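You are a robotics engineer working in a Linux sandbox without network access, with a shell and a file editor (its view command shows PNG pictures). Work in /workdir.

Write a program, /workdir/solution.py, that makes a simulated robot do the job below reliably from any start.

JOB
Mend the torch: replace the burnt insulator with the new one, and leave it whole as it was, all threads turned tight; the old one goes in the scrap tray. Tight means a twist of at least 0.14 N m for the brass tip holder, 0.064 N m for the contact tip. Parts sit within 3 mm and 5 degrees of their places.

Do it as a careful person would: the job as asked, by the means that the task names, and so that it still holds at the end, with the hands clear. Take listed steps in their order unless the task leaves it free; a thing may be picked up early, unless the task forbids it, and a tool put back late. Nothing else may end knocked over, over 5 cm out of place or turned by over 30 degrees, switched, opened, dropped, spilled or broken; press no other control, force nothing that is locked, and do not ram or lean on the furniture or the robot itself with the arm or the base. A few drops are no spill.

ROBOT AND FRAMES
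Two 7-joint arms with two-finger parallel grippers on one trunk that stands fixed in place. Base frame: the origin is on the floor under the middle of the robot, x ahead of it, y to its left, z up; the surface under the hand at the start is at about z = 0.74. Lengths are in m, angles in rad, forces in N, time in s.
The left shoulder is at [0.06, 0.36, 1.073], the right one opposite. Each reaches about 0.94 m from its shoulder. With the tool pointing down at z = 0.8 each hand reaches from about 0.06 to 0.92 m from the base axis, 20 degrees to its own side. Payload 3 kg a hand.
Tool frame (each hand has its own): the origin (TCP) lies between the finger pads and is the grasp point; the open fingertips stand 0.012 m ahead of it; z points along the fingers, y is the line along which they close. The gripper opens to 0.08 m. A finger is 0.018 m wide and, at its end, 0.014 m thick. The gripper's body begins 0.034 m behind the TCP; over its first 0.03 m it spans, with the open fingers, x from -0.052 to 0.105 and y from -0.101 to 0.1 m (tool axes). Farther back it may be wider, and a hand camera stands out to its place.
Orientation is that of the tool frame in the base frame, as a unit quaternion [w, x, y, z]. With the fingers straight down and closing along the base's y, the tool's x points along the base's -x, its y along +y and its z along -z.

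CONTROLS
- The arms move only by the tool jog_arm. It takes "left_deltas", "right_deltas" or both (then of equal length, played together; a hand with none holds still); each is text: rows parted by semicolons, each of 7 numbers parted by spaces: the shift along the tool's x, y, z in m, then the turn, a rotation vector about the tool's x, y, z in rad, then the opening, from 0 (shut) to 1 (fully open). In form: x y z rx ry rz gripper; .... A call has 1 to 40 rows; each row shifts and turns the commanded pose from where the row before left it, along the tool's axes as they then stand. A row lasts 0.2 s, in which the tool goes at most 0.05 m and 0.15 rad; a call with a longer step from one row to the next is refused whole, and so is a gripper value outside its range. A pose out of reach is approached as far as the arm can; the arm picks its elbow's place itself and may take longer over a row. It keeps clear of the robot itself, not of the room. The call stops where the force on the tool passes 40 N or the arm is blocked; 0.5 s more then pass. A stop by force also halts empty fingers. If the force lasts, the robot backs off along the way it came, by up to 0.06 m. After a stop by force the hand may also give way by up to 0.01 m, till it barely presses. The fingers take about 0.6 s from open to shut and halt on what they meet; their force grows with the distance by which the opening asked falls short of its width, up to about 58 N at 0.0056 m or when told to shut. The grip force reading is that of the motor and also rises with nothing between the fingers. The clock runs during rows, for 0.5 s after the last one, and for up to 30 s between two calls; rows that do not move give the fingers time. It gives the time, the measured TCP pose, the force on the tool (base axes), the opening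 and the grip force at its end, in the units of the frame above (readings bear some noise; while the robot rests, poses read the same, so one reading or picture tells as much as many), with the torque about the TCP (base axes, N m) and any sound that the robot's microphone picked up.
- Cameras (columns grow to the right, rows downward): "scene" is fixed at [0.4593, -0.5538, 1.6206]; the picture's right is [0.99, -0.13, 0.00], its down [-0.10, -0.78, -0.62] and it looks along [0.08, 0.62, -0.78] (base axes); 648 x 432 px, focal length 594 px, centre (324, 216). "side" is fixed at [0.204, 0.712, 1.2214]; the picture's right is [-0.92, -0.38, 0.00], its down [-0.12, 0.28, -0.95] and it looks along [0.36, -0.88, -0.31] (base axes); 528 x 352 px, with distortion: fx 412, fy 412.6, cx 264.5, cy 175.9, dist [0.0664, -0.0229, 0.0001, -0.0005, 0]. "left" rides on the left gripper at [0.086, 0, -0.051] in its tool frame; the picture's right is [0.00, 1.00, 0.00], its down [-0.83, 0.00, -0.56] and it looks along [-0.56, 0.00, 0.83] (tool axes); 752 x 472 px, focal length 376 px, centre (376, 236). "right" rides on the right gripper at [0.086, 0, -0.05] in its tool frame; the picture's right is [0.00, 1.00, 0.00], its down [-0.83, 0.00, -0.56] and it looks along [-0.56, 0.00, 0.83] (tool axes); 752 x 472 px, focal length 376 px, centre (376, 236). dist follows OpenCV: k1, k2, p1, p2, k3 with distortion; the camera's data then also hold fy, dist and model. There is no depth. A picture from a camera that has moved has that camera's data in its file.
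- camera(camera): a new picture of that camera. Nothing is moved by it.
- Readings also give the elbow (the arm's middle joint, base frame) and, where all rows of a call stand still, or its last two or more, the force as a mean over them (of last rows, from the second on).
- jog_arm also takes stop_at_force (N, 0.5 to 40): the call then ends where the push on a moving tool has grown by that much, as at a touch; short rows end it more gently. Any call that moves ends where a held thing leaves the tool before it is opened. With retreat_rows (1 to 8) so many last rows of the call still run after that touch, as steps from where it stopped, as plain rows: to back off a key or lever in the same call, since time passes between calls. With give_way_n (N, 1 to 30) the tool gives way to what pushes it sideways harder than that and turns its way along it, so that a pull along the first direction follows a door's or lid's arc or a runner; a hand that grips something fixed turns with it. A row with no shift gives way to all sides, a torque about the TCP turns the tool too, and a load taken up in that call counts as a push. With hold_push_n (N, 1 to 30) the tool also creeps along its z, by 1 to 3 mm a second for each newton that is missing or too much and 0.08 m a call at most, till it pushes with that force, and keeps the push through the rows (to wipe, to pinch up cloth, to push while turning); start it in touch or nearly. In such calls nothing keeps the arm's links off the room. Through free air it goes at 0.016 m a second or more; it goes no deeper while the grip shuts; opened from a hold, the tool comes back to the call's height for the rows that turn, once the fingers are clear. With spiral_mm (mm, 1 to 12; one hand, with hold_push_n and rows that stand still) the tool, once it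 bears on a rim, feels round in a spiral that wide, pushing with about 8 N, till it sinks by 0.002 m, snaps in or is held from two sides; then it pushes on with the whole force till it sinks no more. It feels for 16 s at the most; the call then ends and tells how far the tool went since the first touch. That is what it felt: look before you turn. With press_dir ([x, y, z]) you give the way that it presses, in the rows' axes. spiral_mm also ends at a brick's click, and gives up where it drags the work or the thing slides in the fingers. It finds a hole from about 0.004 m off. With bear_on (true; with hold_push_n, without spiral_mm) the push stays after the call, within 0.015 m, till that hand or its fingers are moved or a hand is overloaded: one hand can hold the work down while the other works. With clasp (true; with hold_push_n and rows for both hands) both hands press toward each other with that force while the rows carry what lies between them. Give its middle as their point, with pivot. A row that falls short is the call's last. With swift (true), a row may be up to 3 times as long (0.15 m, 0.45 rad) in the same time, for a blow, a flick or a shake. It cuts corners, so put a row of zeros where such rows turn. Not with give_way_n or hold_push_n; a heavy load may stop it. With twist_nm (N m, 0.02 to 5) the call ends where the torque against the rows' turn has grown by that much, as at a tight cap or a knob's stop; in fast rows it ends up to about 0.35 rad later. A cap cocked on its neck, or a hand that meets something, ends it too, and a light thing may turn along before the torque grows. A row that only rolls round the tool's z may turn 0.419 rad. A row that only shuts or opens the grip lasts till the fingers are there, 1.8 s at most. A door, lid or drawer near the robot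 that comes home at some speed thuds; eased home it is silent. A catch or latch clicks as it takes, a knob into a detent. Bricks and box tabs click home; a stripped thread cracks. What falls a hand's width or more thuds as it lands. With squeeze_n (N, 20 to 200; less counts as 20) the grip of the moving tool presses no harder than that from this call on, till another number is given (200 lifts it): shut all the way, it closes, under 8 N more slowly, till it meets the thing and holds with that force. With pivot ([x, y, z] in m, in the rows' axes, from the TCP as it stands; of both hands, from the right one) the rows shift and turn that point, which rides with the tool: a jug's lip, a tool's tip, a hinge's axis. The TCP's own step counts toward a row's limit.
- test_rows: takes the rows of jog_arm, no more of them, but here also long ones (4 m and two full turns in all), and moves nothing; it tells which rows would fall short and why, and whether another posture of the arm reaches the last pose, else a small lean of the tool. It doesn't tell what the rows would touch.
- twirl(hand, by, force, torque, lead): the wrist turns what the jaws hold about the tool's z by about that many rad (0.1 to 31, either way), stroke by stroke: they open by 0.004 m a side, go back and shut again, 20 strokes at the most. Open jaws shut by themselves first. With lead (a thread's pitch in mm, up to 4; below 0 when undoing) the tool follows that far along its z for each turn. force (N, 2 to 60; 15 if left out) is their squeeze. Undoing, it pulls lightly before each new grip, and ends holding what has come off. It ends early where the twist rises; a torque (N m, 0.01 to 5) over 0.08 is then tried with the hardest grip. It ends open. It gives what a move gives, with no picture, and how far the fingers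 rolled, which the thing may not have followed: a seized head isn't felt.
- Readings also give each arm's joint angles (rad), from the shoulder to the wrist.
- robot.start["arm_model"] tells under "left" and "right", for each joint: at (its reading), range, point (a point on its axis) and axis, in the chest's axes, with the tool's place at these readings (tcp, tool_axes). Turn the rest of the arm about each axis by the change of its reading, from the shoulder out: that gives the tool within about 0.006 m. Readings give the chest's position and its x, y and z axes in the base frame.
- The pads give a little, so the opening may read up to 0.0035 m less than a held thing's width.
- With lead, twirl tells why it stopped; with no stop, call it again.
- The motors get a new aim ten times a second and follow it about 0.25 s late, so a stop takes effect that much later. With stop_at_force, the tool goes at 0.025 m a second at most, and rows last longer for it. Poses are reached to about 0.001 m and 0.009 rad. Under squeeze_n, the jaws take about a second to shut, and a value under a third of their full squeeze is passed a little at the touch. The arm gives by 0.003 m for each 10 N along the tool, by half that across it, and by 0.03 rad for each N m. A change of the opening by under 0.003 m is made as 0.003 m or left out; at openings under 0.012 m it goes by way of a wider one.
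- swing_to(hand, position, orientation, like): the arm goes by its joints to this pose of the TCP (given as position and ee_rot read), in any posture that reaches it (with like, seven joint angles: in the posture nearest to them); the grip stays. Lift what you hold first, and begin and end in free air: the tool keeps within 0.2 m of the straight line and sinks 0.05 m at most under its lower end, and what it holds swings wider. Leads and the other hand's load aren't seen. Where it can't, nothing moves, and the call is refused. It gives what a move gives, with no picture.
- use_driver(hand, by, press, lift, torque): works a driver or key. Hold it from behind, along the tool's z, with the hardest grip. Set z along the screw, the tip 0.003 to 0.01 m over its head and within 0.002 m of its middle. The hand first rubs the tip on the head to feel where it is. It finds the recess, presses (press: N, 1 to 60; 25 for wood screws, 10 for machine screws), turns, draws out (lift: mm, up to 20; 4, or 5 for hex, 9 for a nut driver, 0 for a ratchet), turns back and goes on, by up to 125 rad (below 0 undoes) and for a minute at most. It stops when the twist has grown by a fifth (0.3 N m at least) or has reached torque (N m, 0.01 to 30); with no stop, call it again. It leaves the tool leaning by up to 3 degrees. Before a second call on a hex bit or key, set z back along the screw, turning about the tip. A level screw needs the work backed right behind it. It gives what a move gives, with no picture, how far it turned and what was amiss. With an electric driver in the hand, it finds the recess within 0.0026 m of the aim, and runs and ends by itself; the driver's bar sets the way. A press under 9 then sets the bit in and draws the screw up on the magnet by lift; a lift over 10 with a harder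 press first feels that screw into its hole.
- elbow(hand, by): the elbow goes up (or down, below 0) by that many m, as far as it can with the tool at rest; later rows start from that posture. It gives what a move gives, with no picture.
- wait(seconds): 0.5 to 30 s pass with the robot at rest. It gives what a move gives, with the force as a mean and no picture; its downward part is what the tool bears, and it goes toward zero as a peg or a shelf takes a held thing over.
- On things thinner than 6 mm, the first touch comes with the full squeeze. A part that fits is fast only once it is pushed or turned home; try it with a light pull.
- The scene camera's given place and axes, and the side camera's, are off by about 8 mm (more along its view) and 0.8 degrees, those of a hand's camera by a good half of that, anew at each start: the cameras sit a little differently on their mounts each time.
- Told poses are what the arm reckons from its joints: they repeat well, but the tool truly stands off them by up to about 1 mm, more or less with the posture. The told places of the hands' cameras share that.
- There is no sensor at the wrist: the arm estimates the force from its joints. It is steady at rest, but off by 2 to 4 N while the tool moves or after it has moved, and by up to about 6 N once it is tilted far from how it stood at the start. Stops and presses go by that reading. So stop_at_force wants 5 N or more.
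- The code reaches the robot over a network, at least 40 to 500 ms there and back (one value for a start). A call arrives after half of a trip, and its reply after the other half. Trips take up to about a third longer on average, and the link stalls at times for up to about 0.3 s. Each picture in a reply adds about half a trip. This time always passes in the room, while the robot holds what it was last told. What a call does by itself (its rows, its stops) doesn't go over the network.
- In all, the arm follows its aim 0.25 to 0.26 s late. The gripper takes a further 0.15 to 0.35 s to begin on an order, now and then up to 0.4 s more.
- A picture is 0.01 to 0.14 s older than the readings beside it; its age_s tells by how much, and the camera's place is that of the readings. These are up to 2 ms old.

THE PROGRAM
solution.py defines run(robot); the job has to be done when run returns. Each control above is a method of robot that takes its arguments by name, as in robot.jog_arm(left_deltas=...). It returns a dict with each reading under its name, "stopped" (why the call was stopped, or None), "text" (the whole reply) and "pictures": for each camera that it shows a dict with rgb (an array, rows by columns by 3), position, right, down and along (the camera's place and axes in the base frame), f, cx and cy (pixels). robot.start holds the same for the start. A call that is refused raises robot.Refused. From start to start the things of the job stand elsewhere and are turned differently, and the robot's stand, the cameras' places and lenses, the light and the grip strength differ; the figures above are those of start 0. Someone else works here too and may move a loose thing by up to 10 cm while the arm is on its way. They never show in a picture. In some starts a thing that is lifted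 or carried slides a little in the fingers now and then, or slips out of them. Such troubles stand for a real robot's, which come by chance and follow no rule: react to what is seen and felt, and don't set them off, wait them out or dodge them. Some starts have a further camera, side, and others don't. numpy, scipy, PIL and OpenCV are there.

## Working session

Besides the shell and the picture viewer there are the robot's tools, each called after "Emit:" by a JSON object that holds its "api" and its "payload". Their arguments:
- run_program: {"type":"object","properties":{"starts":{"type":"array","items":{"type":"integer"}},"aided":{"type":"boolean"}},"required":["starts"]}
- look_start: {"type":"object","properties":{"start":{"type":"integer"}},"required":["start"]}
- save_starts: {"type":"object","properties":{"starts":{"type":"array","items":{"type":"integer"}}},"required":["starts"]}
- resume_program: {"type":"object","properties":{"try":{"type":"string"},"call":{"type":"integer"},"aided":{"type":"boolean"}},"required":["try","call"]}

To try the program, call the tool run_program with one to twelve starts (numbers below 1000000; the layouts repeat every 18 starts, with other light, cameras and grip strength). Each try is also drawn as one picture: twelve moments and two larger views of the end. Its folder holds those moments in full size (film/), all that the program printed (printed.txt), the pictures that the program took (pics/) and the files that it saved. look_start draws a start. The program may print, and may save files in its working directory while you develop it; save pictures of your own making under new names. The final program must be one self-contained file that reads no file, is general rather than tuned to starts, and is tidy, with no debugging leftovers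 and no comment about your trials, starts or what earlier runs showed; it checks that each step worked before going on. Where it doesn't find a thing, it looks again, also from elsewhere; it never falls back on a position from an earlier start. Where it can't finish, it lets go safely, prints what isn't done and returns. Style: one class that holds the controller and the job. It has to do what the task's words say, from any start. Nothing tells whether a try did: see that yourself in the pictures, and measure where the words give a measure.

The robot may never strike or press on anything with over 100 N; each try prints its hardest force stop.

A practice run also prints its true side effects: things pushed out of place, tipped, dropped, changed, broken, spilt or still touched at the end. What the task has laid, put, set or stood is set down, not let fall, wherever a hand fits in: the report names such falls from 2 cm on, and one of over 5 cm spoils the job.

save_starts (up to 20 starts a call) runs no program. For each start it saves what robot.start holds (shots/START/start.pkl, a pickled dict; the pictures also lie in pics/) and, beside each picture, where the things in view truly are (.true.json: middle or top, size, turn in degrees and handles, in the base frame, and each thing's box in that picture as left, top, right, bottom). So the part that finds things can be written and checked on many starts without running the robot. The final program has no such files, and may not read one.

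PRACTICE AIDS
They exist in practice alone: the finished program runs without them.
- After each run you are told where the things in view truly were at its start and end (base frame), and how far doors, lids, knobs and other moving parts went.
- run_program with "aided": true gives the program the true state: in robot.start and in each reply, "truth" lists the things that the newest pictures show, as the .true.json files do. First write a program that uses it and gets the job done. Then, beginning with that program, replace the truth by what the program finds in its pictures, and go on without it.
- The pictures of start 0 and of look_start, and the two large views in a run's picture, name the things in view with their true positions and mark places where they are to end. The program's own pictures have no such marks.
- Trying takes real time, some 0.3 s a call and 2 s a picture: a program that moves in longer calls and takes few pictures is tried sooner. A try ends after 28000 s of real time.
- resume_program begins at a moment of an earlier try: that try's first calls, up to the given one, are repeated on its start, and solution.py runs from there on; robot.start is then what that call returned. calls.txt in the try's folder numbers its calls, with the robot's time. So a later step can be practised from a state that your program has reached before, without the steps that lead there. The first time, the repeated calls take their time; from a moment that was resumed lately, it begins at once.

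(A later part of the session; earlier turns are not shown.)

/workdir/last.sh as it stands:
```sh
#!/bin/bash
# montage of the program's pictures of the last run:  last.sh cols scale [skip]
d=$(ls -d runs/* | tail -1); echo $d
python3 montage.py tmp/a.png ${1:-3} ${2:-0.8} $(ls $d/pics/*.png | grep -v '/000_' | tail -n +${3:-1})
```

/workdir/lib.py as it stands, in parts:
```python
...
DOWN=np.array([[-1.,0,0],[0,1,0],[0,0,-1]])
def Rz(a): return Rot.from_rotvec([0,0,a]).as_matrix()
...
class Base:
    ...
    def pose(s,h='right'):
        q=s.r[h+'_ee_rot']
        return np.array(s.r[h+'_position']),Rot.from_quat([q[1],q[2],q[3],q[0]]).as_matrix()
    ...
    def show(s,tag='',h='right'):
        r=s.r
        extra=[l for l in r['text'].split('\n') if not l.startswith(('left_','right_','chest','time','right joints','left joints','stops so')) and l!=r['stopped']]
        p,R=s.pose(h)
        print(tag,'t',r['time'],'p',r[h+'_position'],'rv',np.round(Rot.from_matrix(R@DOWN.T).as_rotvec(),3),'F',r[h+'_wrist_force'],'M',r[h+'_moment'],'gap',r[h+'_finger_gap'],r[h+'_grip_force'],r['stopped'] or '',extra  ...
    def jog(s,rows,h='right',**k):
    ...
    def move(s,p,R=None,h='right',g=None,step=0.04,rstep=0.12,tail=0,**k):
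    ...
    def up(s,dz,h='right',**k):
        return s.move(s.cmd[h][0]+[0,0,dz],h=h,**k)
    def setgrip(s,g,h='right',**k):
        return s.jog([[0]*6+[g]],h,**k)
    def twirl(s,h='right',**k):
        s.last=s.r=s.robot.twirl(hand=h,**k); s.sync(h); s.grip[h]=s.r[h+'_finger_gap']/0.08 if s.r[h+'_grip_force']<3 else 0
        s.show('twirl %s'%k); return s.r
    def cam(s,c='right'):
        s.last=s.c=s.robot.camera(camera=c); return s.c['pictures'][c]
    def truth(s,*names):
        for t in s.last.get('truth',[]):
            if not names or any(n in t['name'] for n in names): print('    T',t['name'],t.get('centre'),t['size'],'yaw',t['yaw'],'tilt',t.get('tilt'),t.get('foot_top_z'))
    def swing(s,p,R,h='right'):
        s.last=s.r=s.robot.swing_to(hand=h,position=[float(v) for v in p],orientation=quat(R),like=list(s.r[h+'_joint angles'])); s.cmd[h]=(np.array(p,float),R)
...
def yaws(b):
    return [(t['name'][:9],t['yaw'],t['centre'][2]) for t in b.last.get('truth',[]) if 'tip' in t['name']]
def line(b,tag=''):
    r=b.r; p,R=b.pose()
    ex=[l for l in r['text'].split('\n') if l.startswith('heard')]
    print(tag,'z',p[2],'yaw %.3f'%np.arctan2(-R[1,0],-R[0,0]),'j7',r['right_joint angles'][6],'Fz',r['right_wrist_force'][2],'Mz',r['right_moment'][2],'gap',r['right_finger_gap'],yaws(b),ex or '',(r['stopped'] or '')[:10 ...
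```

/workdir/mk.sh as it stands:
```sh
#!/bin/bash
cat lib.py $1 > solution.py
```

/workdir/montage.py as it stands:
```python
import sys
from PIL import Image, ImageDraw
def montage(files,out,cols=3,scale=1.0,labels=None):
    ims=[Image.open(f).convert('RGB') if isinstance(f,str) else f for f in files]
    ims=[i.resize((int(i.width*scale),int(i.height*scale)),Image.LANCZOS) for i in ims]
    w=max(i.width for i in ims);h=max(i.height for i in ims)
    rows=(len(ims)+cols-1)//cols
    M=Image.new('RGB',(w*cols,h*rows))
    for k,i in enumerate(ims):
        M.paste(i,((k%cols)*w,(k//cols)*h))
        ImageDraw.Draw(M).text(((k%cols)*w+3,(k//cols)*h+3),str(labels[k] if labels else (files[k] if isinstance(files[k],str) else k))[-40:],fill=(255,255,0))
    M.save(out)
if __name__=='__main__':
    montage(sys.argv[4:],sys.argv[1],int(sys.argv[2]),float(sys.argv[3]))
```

```bash
cd /workdir; d=$(ls -d runs/* | tail -1); sed -e 's/ p \[.*gap/ gap/' $d/printed.txt | cut -c1-230 | head -22
```

```text
holder z 0.9012 yaw 3.002 j7 -2.393 Fz 0.6 Mz -0.01 gap 0.0285 [('brass tip', -90.0, 0.895), ('contact t', -90.0, 0.917)]  
   mean -0.026 sd 0.058 se 0.013 grip 0.0 [[-90, -90], [-90, -90], [-90, -90], [-90, -90], [-90, -90], [-90, -90]] [-90, -90]
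squeeze 20
   mean 0.042 sd 0.058 se 0.013 grip 17.6 [[-90, -90], [-90, -90], [-90, -90], [-90, -90], [-90, -90], [-91, -91]] [-91, -91]
squeeze 30
   mean 0.057 sd 0.042 se 0.009 grip 27.9 [[-91, -91], [-91, -91], [-91, -91], [-91, -91], [-92, -92], [-92, -92]] [-92, -92]
squeeze 42
   mean 0.078 sd 0.091 se 0.020 grip 37.9 [[-92, -92], [-93, -93], [-94, -94], [-94, -94], [-94, -94], [-95, -95]] [-95, -95]
squeeze 200
   mean 0.165 sd 0.088 se 0.014 grip 58.2 [[-95, -95], [-96, -96], [-96, -96], [-97, -97], [-98, -98], [-99, -99], [-99, -99], [-99, -99], [-99, -99], [-100, -100], [-100, -100]] [-100, -100]
twirl {'by': 1, 'force': 58, 'torque': 0.1, 'lead': 1.25} t 202.7 gap 0.0285 0.1 the twist at the wrist rose to the torque asked for ['fingers rolled: 0.017', 'strokes: 2', 'stopped: the twist at the wrist rose to the torque asked
 z 0.9016 yaw 0.048 j7 0.393 Fz 1.7 Mz 0.04 gap 0.0285 [('brass tip', -100.0, 0.895), ('contact t', -100.0, 0.917)]  the twist at the wrist rose to the torque asked for
twirl {'by': 1, 'force': 58, 'torque': 0.16, 'lead': 1.25} t 214.8 gap 0.0285 0.1 the twist at the wrist rose to the torque asked for ['fingers rolled: 0.017', 'strokes: 2', 'stopped: the twist at the wrist rose to the torque aske
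 z 0.9016 yaw 0.022 j7 0.417 Fz 0.7 Mz -0.01 gap 0.0285 [('brass tip', -100.0, 0.895), ('contact t', -100.0, 0.917)]  the twist at the wrist rose to the torque asked for
twirl {'by': 1, 'force': 58, 'torque': 0.22, 'lead': 1.25} t 227.1 gap 0.0285 0.1 the twist at the wrist rose to the torque asked for ['fingers rolled: 0.0', 'strokes: 2', 'stopped: the twist at the wrist rose to the torque asked 
 z 0.9015 yaw 0.016 j7 0.424 Fz 0.6 Mz 0.05 gap 0.0285 [('brass tip', -100.0, 0.895), ('contact t', -100.0, 0.917)]  the twist at the wrist rose to the torque asked for
twirl {'by': 1, 'force': 58, 'torque': 0.3, 'lead': 1.25} t 243.1 gap 0.0286 0.0  ['fingers rolled: 0.995', 'strokes: 2']
 z 0.9016 yaw -1.002 j7 1.426 Fz 1.7 Mz 0.04 gap 0.0286 [('brass tip', -101.0, 0.895), ('contact t', -101.0, 0.917)]  
tip z 0.9225 yaw -2.379 j7 2.075 Fz 0.6 Mz 0.04 gap 0.0286 [('brass tip', -101.0, 0.895), ('contact t', -101.0, 0.917)]  
   mean 0.028 sd 0.055 se 0.012 grip 0.1 [[-101, -101], [-101, -101], [-101, -101], [-101, -101], [-101, -101], [-101, -101]] [-101, -101]
squeeze 20
   mean -0.032 sd 0.051 se 0.012 grip 11.6 [[-101, -99], [-101, -99], [-101, -99], [-101, -99], [-101, -99], [-101, -99]] [-101, -99]
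```

```bash
cd /workdir; grep -n twirl runs/012_start0/calls.txt; cat >> lib.py <<'E'
def roll(b,dyaw,dz=0,g=None,rate=0.4,tail=0,**k):
    g=b.grip['right'] if g is None else g
    n=int(np.ceil(abs(dyaw)/rate))
    return b.jog([[0,0,-dz/n,0,0,-dyaw/n,g]]*n+[[0]*6+[g]]*tail,**k)
def samples(b,n,g,d=0.025,**k):
    m=[];ys=[]
    for i in range(n):
        b.jog([[0,0,0,0,0,d,g]],**k); m.append(b.r['right_moment'][2]); ys.append([int(y[1]) for y in yaws(b)])
        if 'heard' in b.r['text']: line(b)
    print('   mean %.3f sd %.3f se %.3f'%(np.mean(m[3:]),np.std(m[3:]),np.std(m[3:])/np.sqrt(n-3)),'grip',b.r['right_grip_force'],b.r['right_finger_gap'],ys[::4],ys[-1],flush=True)
E
cat > e11.py <<'E'
def run(robot):
    b=Base(robot); b.cmd['right']=(np.array([X,Y,0.922]),W)
    b.cam('left')
    b.move([X,Y,0.902],g=0.35,step=0.01,tail=1); roll(b,2.6); line(b)
    b.setgrip(0); roll(b,-0.8,rate=0.05); line(b,'holder tight'); b.setgrip(0.35)
    b.move([X,Y,0.922],g=0.3,step=0.01,tail=1)
    for sq in (20,30,42,200):
        b.setgrip(0,squeeze_n=sq); print('squeeze',sq)
        samples(b,12 if sq<200 else 40,0,0.035)
        b.setgrip(0.3)
    for tq in (0.1,0.14,0.2):
        b.twirl(by=0.6,force=58,torque=tq,lead=1.25); line(b)
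    b.move([X,Y,0.93],g=0.35); b.swing([X,Y,0.93],b.cmd['right'][1]); 
    p,R=b.pose(); y=np.arctan2(-R[1,0],-R[0,0]); roll(b,-1.0-y); b.swing([X,Y,0.93],Rz(-1.0)@DOWN); line(b)
    b.move([X,Y,0.902],g=0.35,step=0.01,tail=1); line(b)
    for i in range(7):
        b.setgrip(0); roll(b,5.0,0.001,tail=1); line(b,'undo')
        b.up(0.003,tail=2); line(b,'  pull')
        if b.r['right_wrist_force'][2]>-3: break
        b.up(-0.003); b.setgrip(0.35); roll(b,-5.0)
    b.up(0.04,step=0.005); line(b); b.cam('left'); b.cam(); b.truth('tip')
E
./mk.sh e11.py
```

```text
167:167 202.7 s twirl
168:168 214.8 s twirl
169:169 227.1 s twirl
170:170 243.1 s twirl
321:321 407.4 s twirl
322:322 409.6 s twirl
323:323 411.7 s twirl
324:324 413.8 s twirl
```

Emit:
{"api": "resume_program", "payload": {"try": "runs/009_start0", "call": 16, "aided": true}}

```text
start 0: the program ran to its end; ended at 195 s after 123 calls; force stops 0; side effects: torch holder is still touched; picture: runs/013_start0/film.png
truly, at the start (base frame, m): new insulator middle [0.57, -0.001, 0.75], turned 67.0 degrees; steel nozzle ring middle [0.59, -0.1, 0.861], turned -90.0 degrees; contact tip middle [0.59, -0.1, 0.917], turned -90.0 degrees; gas nozzle middle [0.59, -0.1, 0.902], turned -90.0 degrees; burnt insulator middle [0.59, -0.1, 0.855], turned -90.0 degrees; torch scrap top [0.467, 0.049, 0.744], turned 2.0 degrees
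truly, at the end (base frame, m): new insulator middle [0.57, -0.001, 0.75], turned 67.0 degrees; steel nozzle ring middle [0.59, -0.1, 0.861], turned -90.0 degrees; gas diffuser middle [0.59, -0.1, 0.874], turned -90.0 degrees; brass tip holder middle [0.59, -0.1, 0.943], turned -38.0 degrees; contact tip middle [0.59, -0.1, 0.964], turned -38.0 degrees; gas nozzle middle [0.591, -0.43, 0.786], turned -90.0 degrees; burnt insulator middle [0.59, -0.1, 0.855], turned -90.0 degrees; torch scrap top [0.467, 0.049, 0.744], turned 2.0 degrees; scrap tray middle [0.467, 0.049, 0.755], turned 2.0 degrees; leaflet middle [0.888, -0.007, 0.873], turned -80.0 degrees
 j7 -0.175 Fz 1.4 Mz -0.06 gap 0.019 [('brass tip', -99.0, 0.895), ('contact t', -97.0, 0.917)]  the twist at the wrist rose to the torque asked for
twirl {'by': 0.6, 'force': 58, 'torque': 0.14, 'lead': 1.25} t 140.5 p [0.5897, -0.1, 0.9222] rv [0.    0.002 0.415] F [0.7, 0.1, 1.8] M [0.06, 0.17, 0.02] gap 0.0192 0.1 the twist at the wrist rose to the torque asked for ['fingers rolled: 0.017', 'strokes: 2', 'stopped: the twist at the wrist rose to the torque asked for']
 z 0.9222 yaw 0.415 j7 0.068 Fz 1.8 Mz 0.02 gap 0.0192 [('brass tip', -99.0, 0.895), ('contact t', -97.0, 0.917)]  the twist at the wrist rose to the torque asked for
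twirl {'by': 0.6, 'force': 58, 'torque': 0.2, 'lead': 1.25} t 146.9 p [0.5896, -0.1, 0.9222] rv [-0.002  0.002 -0.184] F [-0.1, 0.5, 0.7] M [0.02, 0.16, 0.11] gap 0.019 0.1  ['fingers rolled: 0.593', 'strokes: 1']
 z 0.9222 yaw -0.184 j7 0.644 Fz 0.7 Mz 0.11 gap 0.019 [('brass tip', -99.0, 0.895), ('contact t', -99.0, 0.917)]  
 z 0.9301 yaw -0.999 j7 1.428 Fz 2.0 Mz -0.16 gap 0.0282 [('brass tip', -99.0, 0.895), ('contact t', -99.0, 0.917)]  
 z 0.9019 yaw -0.999 j7 1.424 Fz 0.6 Mz -0.06 gap 0.0282 [('brass tip', -99.0, 0.895), ('contact t', -99.0, 0.917)]  
undo z 0.9029 yaw -2.281 j7 -3.269 Fz 0.7 Mz -0.07 gap 0.0176 [('brass tip', -178.0, 0.897), ('contact t', -179.0, 0.918)]  
  pull z 0.9029 yaw -2.283 j7 -3.267 Fz -4.3 Mz -0.08 gap 0.0176 [('brass tip', -179.0, 0.897), ('contact t', -179.0, 0.918)]  
undo z 0.9046 yaw -2.281 j7 -3.272 Fz 0.9 Mz 0.02 gap 0.0176 [('brass tip', 108.0, 0.898), ('contact t', 108.0, 0.919)]  
  pull z 0.9046 yaw -2.286 j7 -3.271 Fz -7.9 Mz 0.02 gap 0.0176 [('brass tip', 108.0, 0.898), ('contact t', 108.0, 0.919)]  
undo z 0.906 yaw -2.283 j7 -3.276 Fz 1.4 Mz 0.03 gap 0.0174 [('brass tip', 35.0, 0.899), ('contact t', 35.0, 0.92)]  
  pull z 0.906 yaw -2.286 j7 -3.274 Fz -7.4 Mz 0.02 gap 0.0174 [('brass tip', 35.0, 0.899), ('contact t', 35.0, 0.921)]  
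undo z 0.907 yaw -2.283 j7 -3.281 Fz 2.0 Mz -0.05 gap 0.0174 [('brass tip', -38.0, 0.9), ('contact t', -38.0, 0.922)]  
  pull z 0.9101 yaw -2.283 j7 -3.285 Fz -0.6 Mz -0.15 gap 0.0174 [('brass tip', -38.0, 0.903), ('contact t', -38.0, 0.925)]  
 z 0.95 yaw -2.283 j7 -3.33 Fz -0.2 Mz -0.04 gap 0.0174 [('brass tip', -38.0, 0.943), ('contact t', -38.0, 0.964)]  
    T brass tip holder [0.59, -0.1, 0.943] [0.019, 0.019, 0.025] yaw -38.0 tilt 0 [0.93, 0.955]
    T contact tip [0.59, -0.1, 0.964] [0.012, 0.012, 0.034] yaw -38.0 tilt 0 [0.947, 0.981]
```

```bash
cd /workdir; d=$(ls -d runs/* | tail -1); sed -e 's/ p \[.*gap/ gap/' $d/printed.txt | cut -c1-230 | head -16; ./last.sh 3 0.8
```

```text
 z 0.9023 yaw -2.104 j7 -3.496 Fz 1.5 Mz -0.04 gap 0.0285 [('brass tip', -90.0, 0.895), ('contact t', -90.0, 0.917)]  
holder tight z 0.9022 yaw -2.907 j7 -2.747 Fz 2.1 Mz 0.24 gap 0.0173 [('brass tip', -96.0, 0.895), ('contact t', -96.0, 0.917)]  
squeeze 20
   mean -0.033 sd 0.049 se 0.016 grip 22.8 0.0114 [[-96, -96], [-96, -96], [-96, -96]] [-96, -96]
squeeze 30
   mean 0.024 sd 0.051 se 0.017 grip 26.7 0.0114 [[-96, -96], [-96, -96], [-96, -96]] [-96, -96]
squeeze 42
   mean 0.011 sd 0.107 se 0.036 grip 38.7 0.0114 [[-96, -97], [-97, -97], [-97, -97]] [-97, -97]
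squeeze 200
   mean 0.044 sd 0.080 se 0.013 grip 58.3 0.0109 [[-97, -97], [-97, -97], [-97, -98], [-98, -98], [-98, -98], [-98, -98], [-98, -98], [-99, -99], [-99, -99], [-99, -99]] [-99, -99]
twirl {'by': 0.6, 'force': 58, 'torque': 0.1, 'lead': 1.25} t 127.7 gap 0.019 0.1 the twist at the wrist rose to the torque asked for ['fingers rolled: 0.017', 'strokes: 2', 'stopped: the twist at the wrist rose to the torque aske
 z 0.9223 yaw 0.666 j7 -0.175 Fz 1.4 Mz -0.06 gap 0.019 [('brass tip', -99.0, 0.895), ('contact t', -97.0, 0.917)]  the twist at the wrist rose to the torque asked for
twirl {'by': 0.6, 'force': 58, 'torque': 0.14, 'lead': 1.25} t 140.5 gap 0.0192 0.1 the twist at the wrist rose to the torque asked for ['fingers rolled: 0.017', 'strokes: 2', 'stopped: the twist at the wrist rose to the torque as
 z 0.9222 yaw 0.415 j7 0.068 Fz 1.8 Mz 0.02 gap 0.0192 [('brass tip', -99.0, 0.895), ('contact t', -97.0, 0.917)]  the twist at the wrist rose to the torque asked for
twirl {'by': 0.6, 'force': 58, 'torque': 0.2, 'lead': 1.25} t 146.9 gap 0.019 0.1  ['fingers rolled: 0.593', 'strokes: 1']
 z 0.9222 yaw -0.184 j7 0.644 Fz 0.7 Mz 0.11 gap 0.019 [('brass tip', -99.0, 0.895), ('contact t', -99.0, 0.917)]  
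runs/013_start0
```

View /workdir/tmp/a.png

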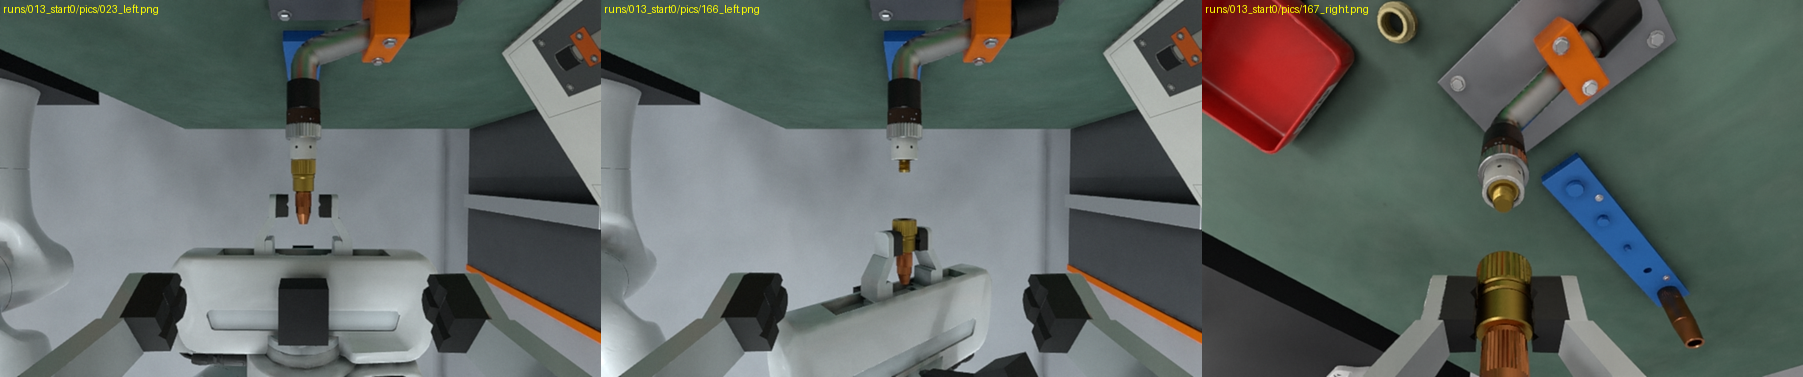

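```bash
cd /workdir; tail -3 runs/013_start0/calls.txt; cat > e12.py <<'E'
def run(robot):
    b=Base(robot)
    b.cam('left')
    roll(b,-2.43,rate=0.3); b.swing([X,Y,0.95],W); b.show('ok')
    W2=Rz(np.pi/4)@DOWN
    b.move([X,Y-0.22,0.95],W2); b.move([X,Y-0.22,0.79],tail=1); b.cam(); b.truth('tip')
    b.move([X,Y-0.22,0.76],step=0.003,stop_at_force=6); b.show('down'); b.truth('tip')
    b.setgrip(0.4); b.cam(); b.truth('tip'); b.up(0.16); b.swing([X,Y-0.15,0.94],W)
    for name,z,dy,g in (('diffuser',0.881,-0.165,0.42),('nozzle ring',0.870,-0.11,0.5),('burnt',0.861,None,0.5)):
        b.move([X,Y,0.93],g=g,tail=1); b.cam()
        b.move([X,Y,z],step=0.015,tail=1); b.show('at '+name)
        b.setgrip(0); b.show('grip'); b.truth(name)
        for i in range(3):
            b.up(0.003,tail=2); b.show('pull'); 
        b.move([X,Y,0.93],step=0.005,tail=1); b.show('off'); b.cam('left'); b.cam(); b.truth(name)
        if dy is None: break
        b.move([X,Y+dy,0.93]); b.move([X,Y+dy,0.785],tail=1)
        b.move([X,Y+dy,0.755],step=0.003,stop_at_force=6); b.show('down'); b.truth(name)
        b.setgrip(g); b.cam(); b.truth(name); b.up(0.16); b.swing([X,Y+dy,0.93],W)
    b.move([X,Y-0.1,0.96]);b.move([X,Y+0.06,0.94],h='left',tail=1); b.cam('left')
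E
./mk.sh e12.py
```

```text
137 194.6 s jog_arm
138 194.7 s camera
139 194.9 s camera
```

Emit:
{"api": "resume_program", "payload": {"try": "runs/013_start0", "call": 137, "aided": true}}

```text
start 0: the program ran to its end; ended at 266 s after 58 calls; force stops 0; side effects: torch burnt is still touched; picture: runs/014_start0/film.png
truly, at the start (base frame, m): new insulator middle [0.57, -0.001, 0.75], turned 67.0 degrees; steel nozzle ring middle [0.59, -0.1, 0.861], turned -90.0 degrees; contact tip middle [0.59, -0.1, 0.917], turned -90.0 degrees; gas nozzle middle [0.59, -0.1, 0.902], turned -90.0 degrees; burnt insulator middle [0.59, -0.1, 0.855], turned -90.0 degrees; torch scrap top [0.467, 0.049, 0.744], turned 2.0 degrees
truly, at the end (base frame, m): new insulator middle [0.57, -0.001, 0.75], turned 67.0 degrees; steel nozzle ring middle [0.59, -0.208, 0.757], turned -52.0 degrees; gas diffuser middle [0.591, -0.265, 0.761], turned -90.0 degrees; contact tip middle [0.59, -0.32, 0.786], turned 137.0 degrees; gas nozzle middle [0.591, -0.43, 0.786], turned -90.0 degrees; burnt insulator middle [0.59, -0.199, 0.954], turned -90.0 degrees; torch scrap top [0.467, 0.049, 0.744], turned 2.0 degrees; scrap tray middle [0.467, 0.049, 0.755], turned 2.0 degrees; leaflet middle [0.888, -0.007, 0.873], turned -80.0 degrees
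 yaw -90.0 tilt 0 [0.752, 0.77]
    T gas diffuser [0.591, -0.265, 0.761] [0.021, 0.021, 0.018] yaw -90.0 tilt 0 [0.752, 0.77]
at nozzle ring t 233.8 p [0.5894, -0.0998, 0.8698] rv [-0.002 -0.002  1.571] F [-0.3, 0.9, 1.0] M [0.09, 0.02, 0.07] gap 0.0395 0.0  
grip t 235.0 p [0.5894, -0.0998, 0.8698] rv [-0.002 -0.002  1.571] F [-0.3, 1.0, 1.1] M [0.08, 0.01, 0.07] gap 0.0259 57.9  
    T steel nozzle ring [0.59, -0.1, 0.862] [0.028, 0.028, 0.011] yaw -90.0 tilt 0 [0.856, 0.867]
pull t 236.3 p [0.59, -0.1, 0.8729] rv [-0.002 -0.002  1.571] F [-0.2, 0.6, 0.0] M [0.05, -0.1, -0.05] gap 0.0259 57.6  
pull t 237.5 p [0.5901, -0.0999, 0.8759] rv [-0.002 -0.002  1.571] F [-0.8, -0.4, 0.9] M [0.22, -0.11, -0.07] gap 0.0259 58.3  
pull t 238.7 p [0.59, -0.1, 0.8787] rv [-0.002 -0.002  1.571] F [-0.4, 1.1, 0.9] M [0.03, -0.07, -0.05] gap 0.0259 58.2  
off t 241.7 p [0.5897, -0.0999, 0.9298] rv [-0.002 -0.002  1.571] F [0.0, 0.1, 1.1] M [0.1, -0.02, -0.07] gap 0.0259 58.0  
    T steel nozzle ring [0.59, -0.099, 0.921] [0.028, 0.028, 0.011] yaw -90.0 tilt 0 [0.916, 0.927]
down t 246.7 p [0.5898, -0.2097, 0.7749] rv [-0.002 -0.002  1.571] F [1.1, 0.1, 1.7] M [0.08, 0.22, 0.04] gap 0.0 44.2 stopped in row 5 (right hand): the force on the tool changed by as much as was asked; the commanded pose now lies on the row's line, as far along as the tool got 
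    T steel nozzle ring [0.591, -0.208, 0.757] [0.028, 0.028, 0.011] yaw -52.0 tilt 0 [0.752, 0.763]
    T steel nozzle ring [0.59, -0.208, 0.757] [0.028, 0.028, 0.011] yaw -52.0 tilt 0 [0.752, 0.763]
at burnt t 254.1 p [0.5898, -0.0999, 0.8605] rv [-0.002 -0.002  1.571] F [0.0, 0.3, 0.8] M [0.14, 0.13, 0.15] gap 0.04 0.1  
grip t 255.4 p [0.5898, -0.0999, 0.8605] rv [-0.002 -0.002  1.571] F [0.2, 0.1, 0.9] M [0.16, 0.17, 0.16] gap 0.0254 58.0  
    T burnt insulator [0.59, -0.1, 0.855] [0.027, 0.027, 0.02] yaw -90.0 tilt 0 [0.845, 0.865]
pull t 256.6 p [0.5896, -0.1002, 0.8636] rv [-0.002 -0.002  1.571] F [-0.5, -0.3, 0.5] M [0.17, -0.04, -0.02] gap 0.0254 57.9  
pull t 257.8 p [0.5895, -0.0999, 0.8669] rv [-0.002 -0.002  1.571] F [-0.7, -0.1, 0.7] M [0.16, 0.01, 0.0] gap 0.0254 57.8  
pull t 259.1 p [0.5895, -0.1, 0.8698] rv [-0.002 -0.002  1.571] F [-0.6, 0.3, 1.1] M [0.04, 0.01, -0.14] gap 0.0254 58.2  
off t 262.5 p [0.59, -0.0998, 0.9301] rv [-0.002 -0.002  1.571] F [-1.2, 0.4, 1.4] M [0.09, -0.05, 0.05] gap 0.0254 58.2  
    T burnt insulator [0.59, -0.1, 0.924] [0.027, 0.027, 0.02] yaw -90.0 tilt 0 [0.914, 0.934]
```

```bash
cd /workdir; d=$(ls -d runs/* | tail -1); sed -e 's/ rv \[[^]]*\]//; s/stopped in row.*/STOP/' $d/printed.txt | cut -c1-200 | head -24; ./last.sh 4 0.62 2
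```

```text
ok t 198.0 p [0.5903, -0.0998, 0.95] F [-0.7, -0.7, 2.0] M [0.26, -0.03, -0.02] gap 0.0174 57.8  
    T brass tip holder [0.59, -0.32, 0.783] [0.019, 0.019, 0.025] yaw 137.0 tilt 0 [0.77, 0.796]
    T contact tip [0.59, -0.32, 0.805] [0.012, 0.012, 0.034] yaw 137.0 tilt 0 [0.788, 0.822]
down t 204.3 p [0.5899, -0.32, 0.7715] F [-1.0, -0.3, 2.5] M [0.23, 0.06, 0.01] gap 0.0174 58.5 STOP
    T brass tip holder [0.59, -0.32, 0.765] [0.019, 0.019, 0.025] yaw 137.0 tilt 0 [0.752, 0.777]
    T contact tip [0.59, -0.32, 0.786] [0.012, 0.012, 0.034] yaw 137.0 tilt 0 [0.769, 0.803]
    T brass tip holder [0.59, -0.32, 0.764] [0.019, 0.019, 0.025] yaw 137.0 tilt 0 [0.752, 0.777]
    T contact tip [0.59, -0.32, 0.786] [0.012, 0.012, 0.034] yaw 137.0 tilt 0 [0.769, 0.803]
at diffuser t 212.3 p [0.5897, -0.0997, 0.8806] F [0.1, 0.9, 0.4] M [0.05, -0.03, 0.03] gap 0.0325 0.2  
grip t 213.6 p [0.5896, -0.0998, 0.8806] F [0.2, 1.0, 0.3] M [0.04, -0.02, 0.04] gap 0.0195 58.5  
    T gas diffuser [0.59, -0.1, 0.874] [0.021, 0.021, 0.018] yaw -90.0 tilt 0 [0.865, 0.883]
pull t 214.8 p [0.5896, -0.0998, 0.8838] F [0.1, 1.0, 0.6] M [0.13, 0.08, -0.14] gap 0.0195 58.5  
pull t 216.2 p [0.5896, -0.0999, 0.8867] F [0.4, 0.9, 0.5] M [-0.06, 0.14, -0.06] gap 0.0195 57.5  
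pull t 217.4 p [0.5894, -0.0999, 0.8894] F [0.0, 0.4, 1.1] M [0.0, 0.05, -0.1] gap 0.0195 57.7  
off t 220.0 p [0.59, -0.0998, 0.9296] F [-0.7, -0.3, 0.4] M [0.17, -0.03, -0.12] gap 0.0195 57.7  
    T gas diffuser [0.59, -0.1, 0.923] [0.021, 0.021, 0.018] yaw -90.0 tilt 0 [0.914, 0.932]
down t 226.0 p [0.5906, -0.2651, 0.7675] F [-0.4, 0.7, 1.3] M [-0.04, 0.09, 0.06] gap 0.0195 58.0 STOP
    T gas diffuser [0.591, -0.265, 0.761] [0.021, 0.021, 0.018] yaw -90.0 tilt 0 [0.752, 0.77]
    T gas diffuser [0.591, -0.265, 0.761] [0.021, 0.021, 0.018] yaw -90.0 tilt 0 [0.752, 0.77]
at nozzle ring t 233.8 p [0.5894, -0.0998, 0.8698] F [-0.3, 0.9, 1.0] M [0.09, 0.02, 0.07] gap 0.0395 0.0  
grip t 235.0 p [0.5894, -0.0998, 0.8698] F [-0.3, 1.0, 1.1] M [0.08, 0.01, 0.07] gap 0.0259 57.9  
    T steel nozzle ring [0.59, -0.1, 0.862] [0.028, 0.028, 0.011] yaw -90.0 tilt 0 [0.856, 0.867]
pull t 236.3 p [0.59, -0.1, 0.8729] F [-0.2, 0.6, 0.0] M [0.05, -0.1, -0.05] gap 0.0259 57.6  
pull t 237.5 p [0.5901, -0.0999, 0.8759] F [-0.8, -0.4, 0.9] M [0.22, -0.11, -0.07] gap 0.0259 58.3  
runs/014_start0
```

View /workdir/tmp/a.png

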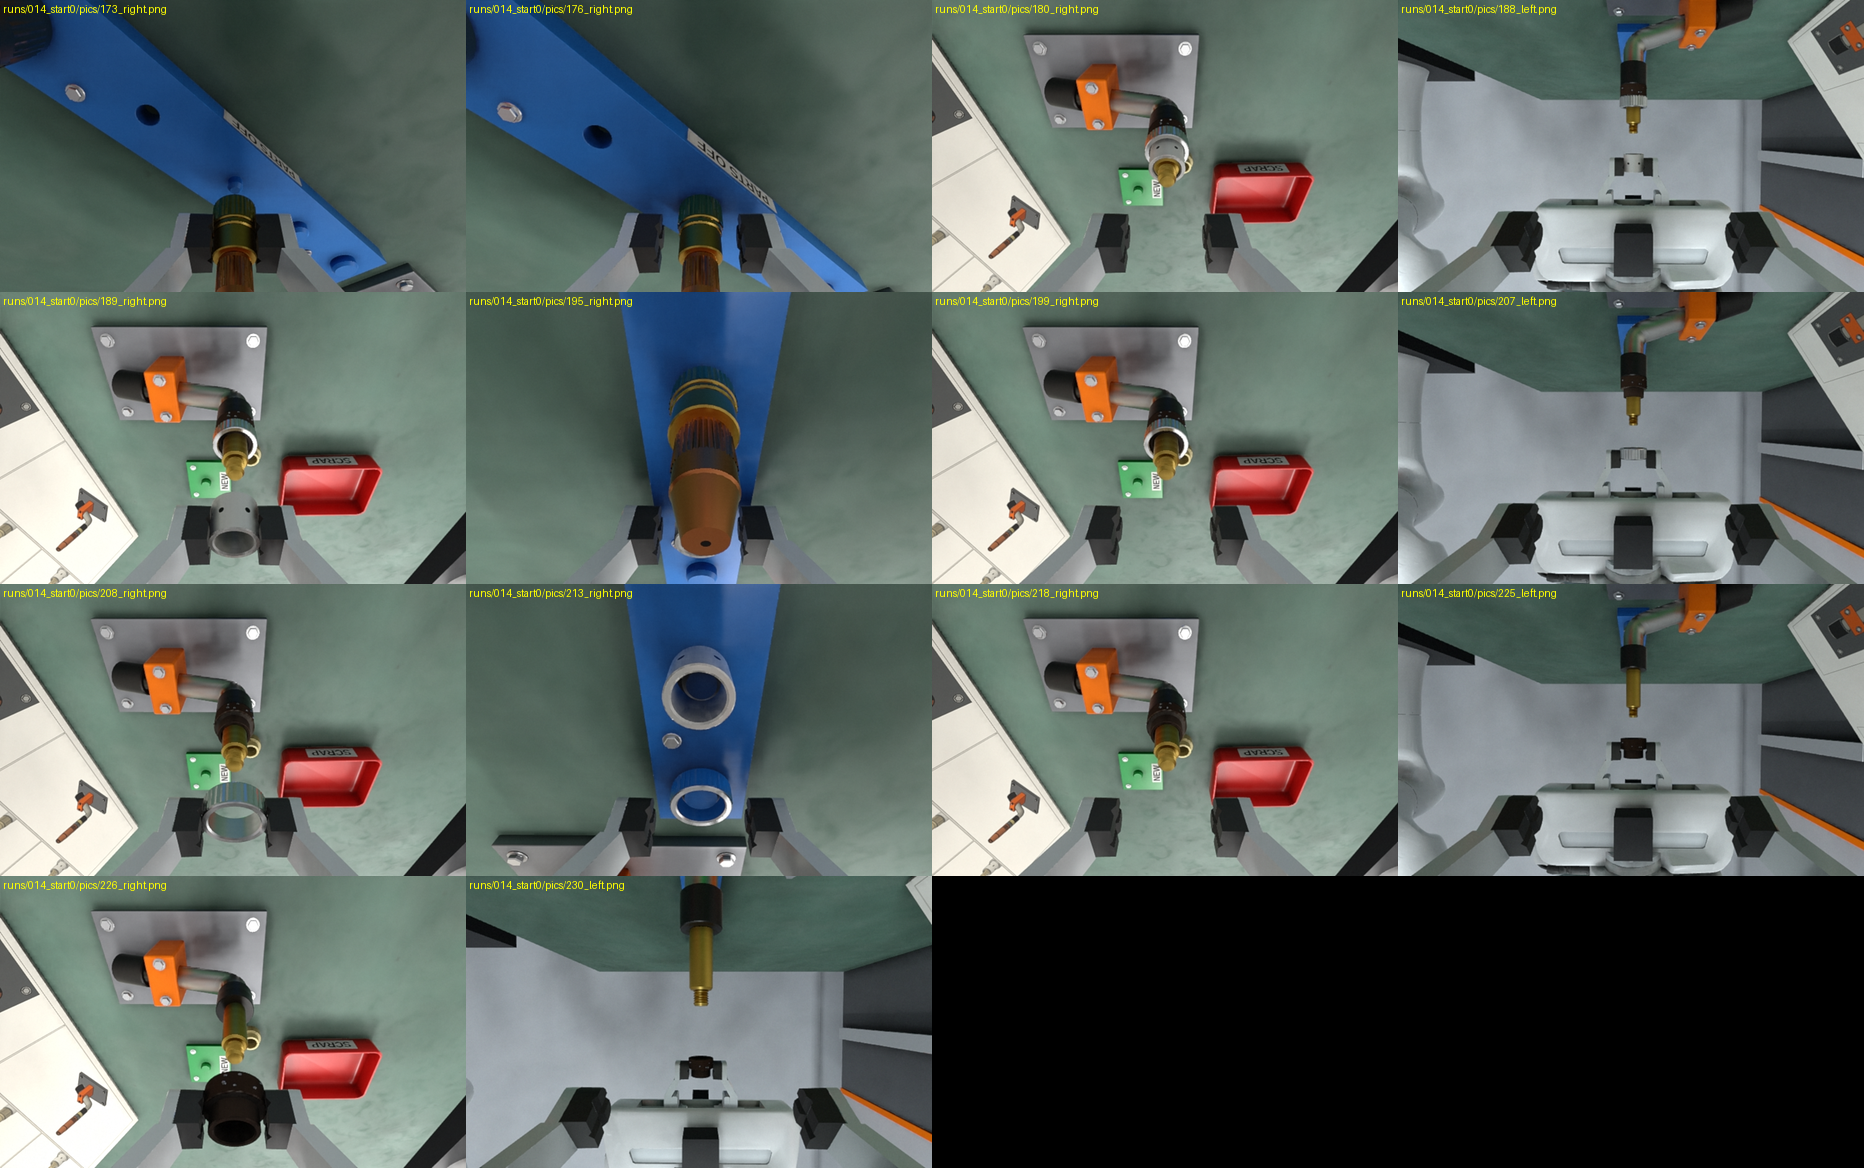

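```bash
cd /workdir; python3 -c "
from PIL import Image
from montage import montage
def c(f,box,s,rot=False):
    i=Image.open(f).crop(box); i=i.rotate(180) if rot else i
    return i.resize((i.width*s,i.height*s),Image.BICUBIC)
import numpy as np
def g(i): return Image.fromarray((255*(np.array(i)/255)**0.55).astype('uint8'))
montage([g(c('runs/014_start0/pics/199_right.png',(215,330,325,455),5)),g(c('runs/014_start0/pics/208_right.png',(270,310,480,455),3)),c('runs/014_start0/pics/230_left.png',(330,60,430,220),4,True),g(c('runs/014_start0/pics/207_left.png',(330,235,430,300),6,True)),g(c('runs/014_start0/pics/226_right.png',(270,300,480,455),3)),g(c('runs/003_start0/pics/019_right.png',(505,225,605,315),6))],'tmp/a.png',3)
"; cat runs/014_start0/pics/230_left.json
```

```text
{"position": [0.5907, 0.0488, 0.8959], "right": [1.0, 0.0015, -0.0025], "down": [0.0024, 0.024, 0.9997], "along": [0.0016, -0.9997, 0.024], "f": 375.8, "cx": 376.0, "cy": 236.0, "age_s": 0.015}
```

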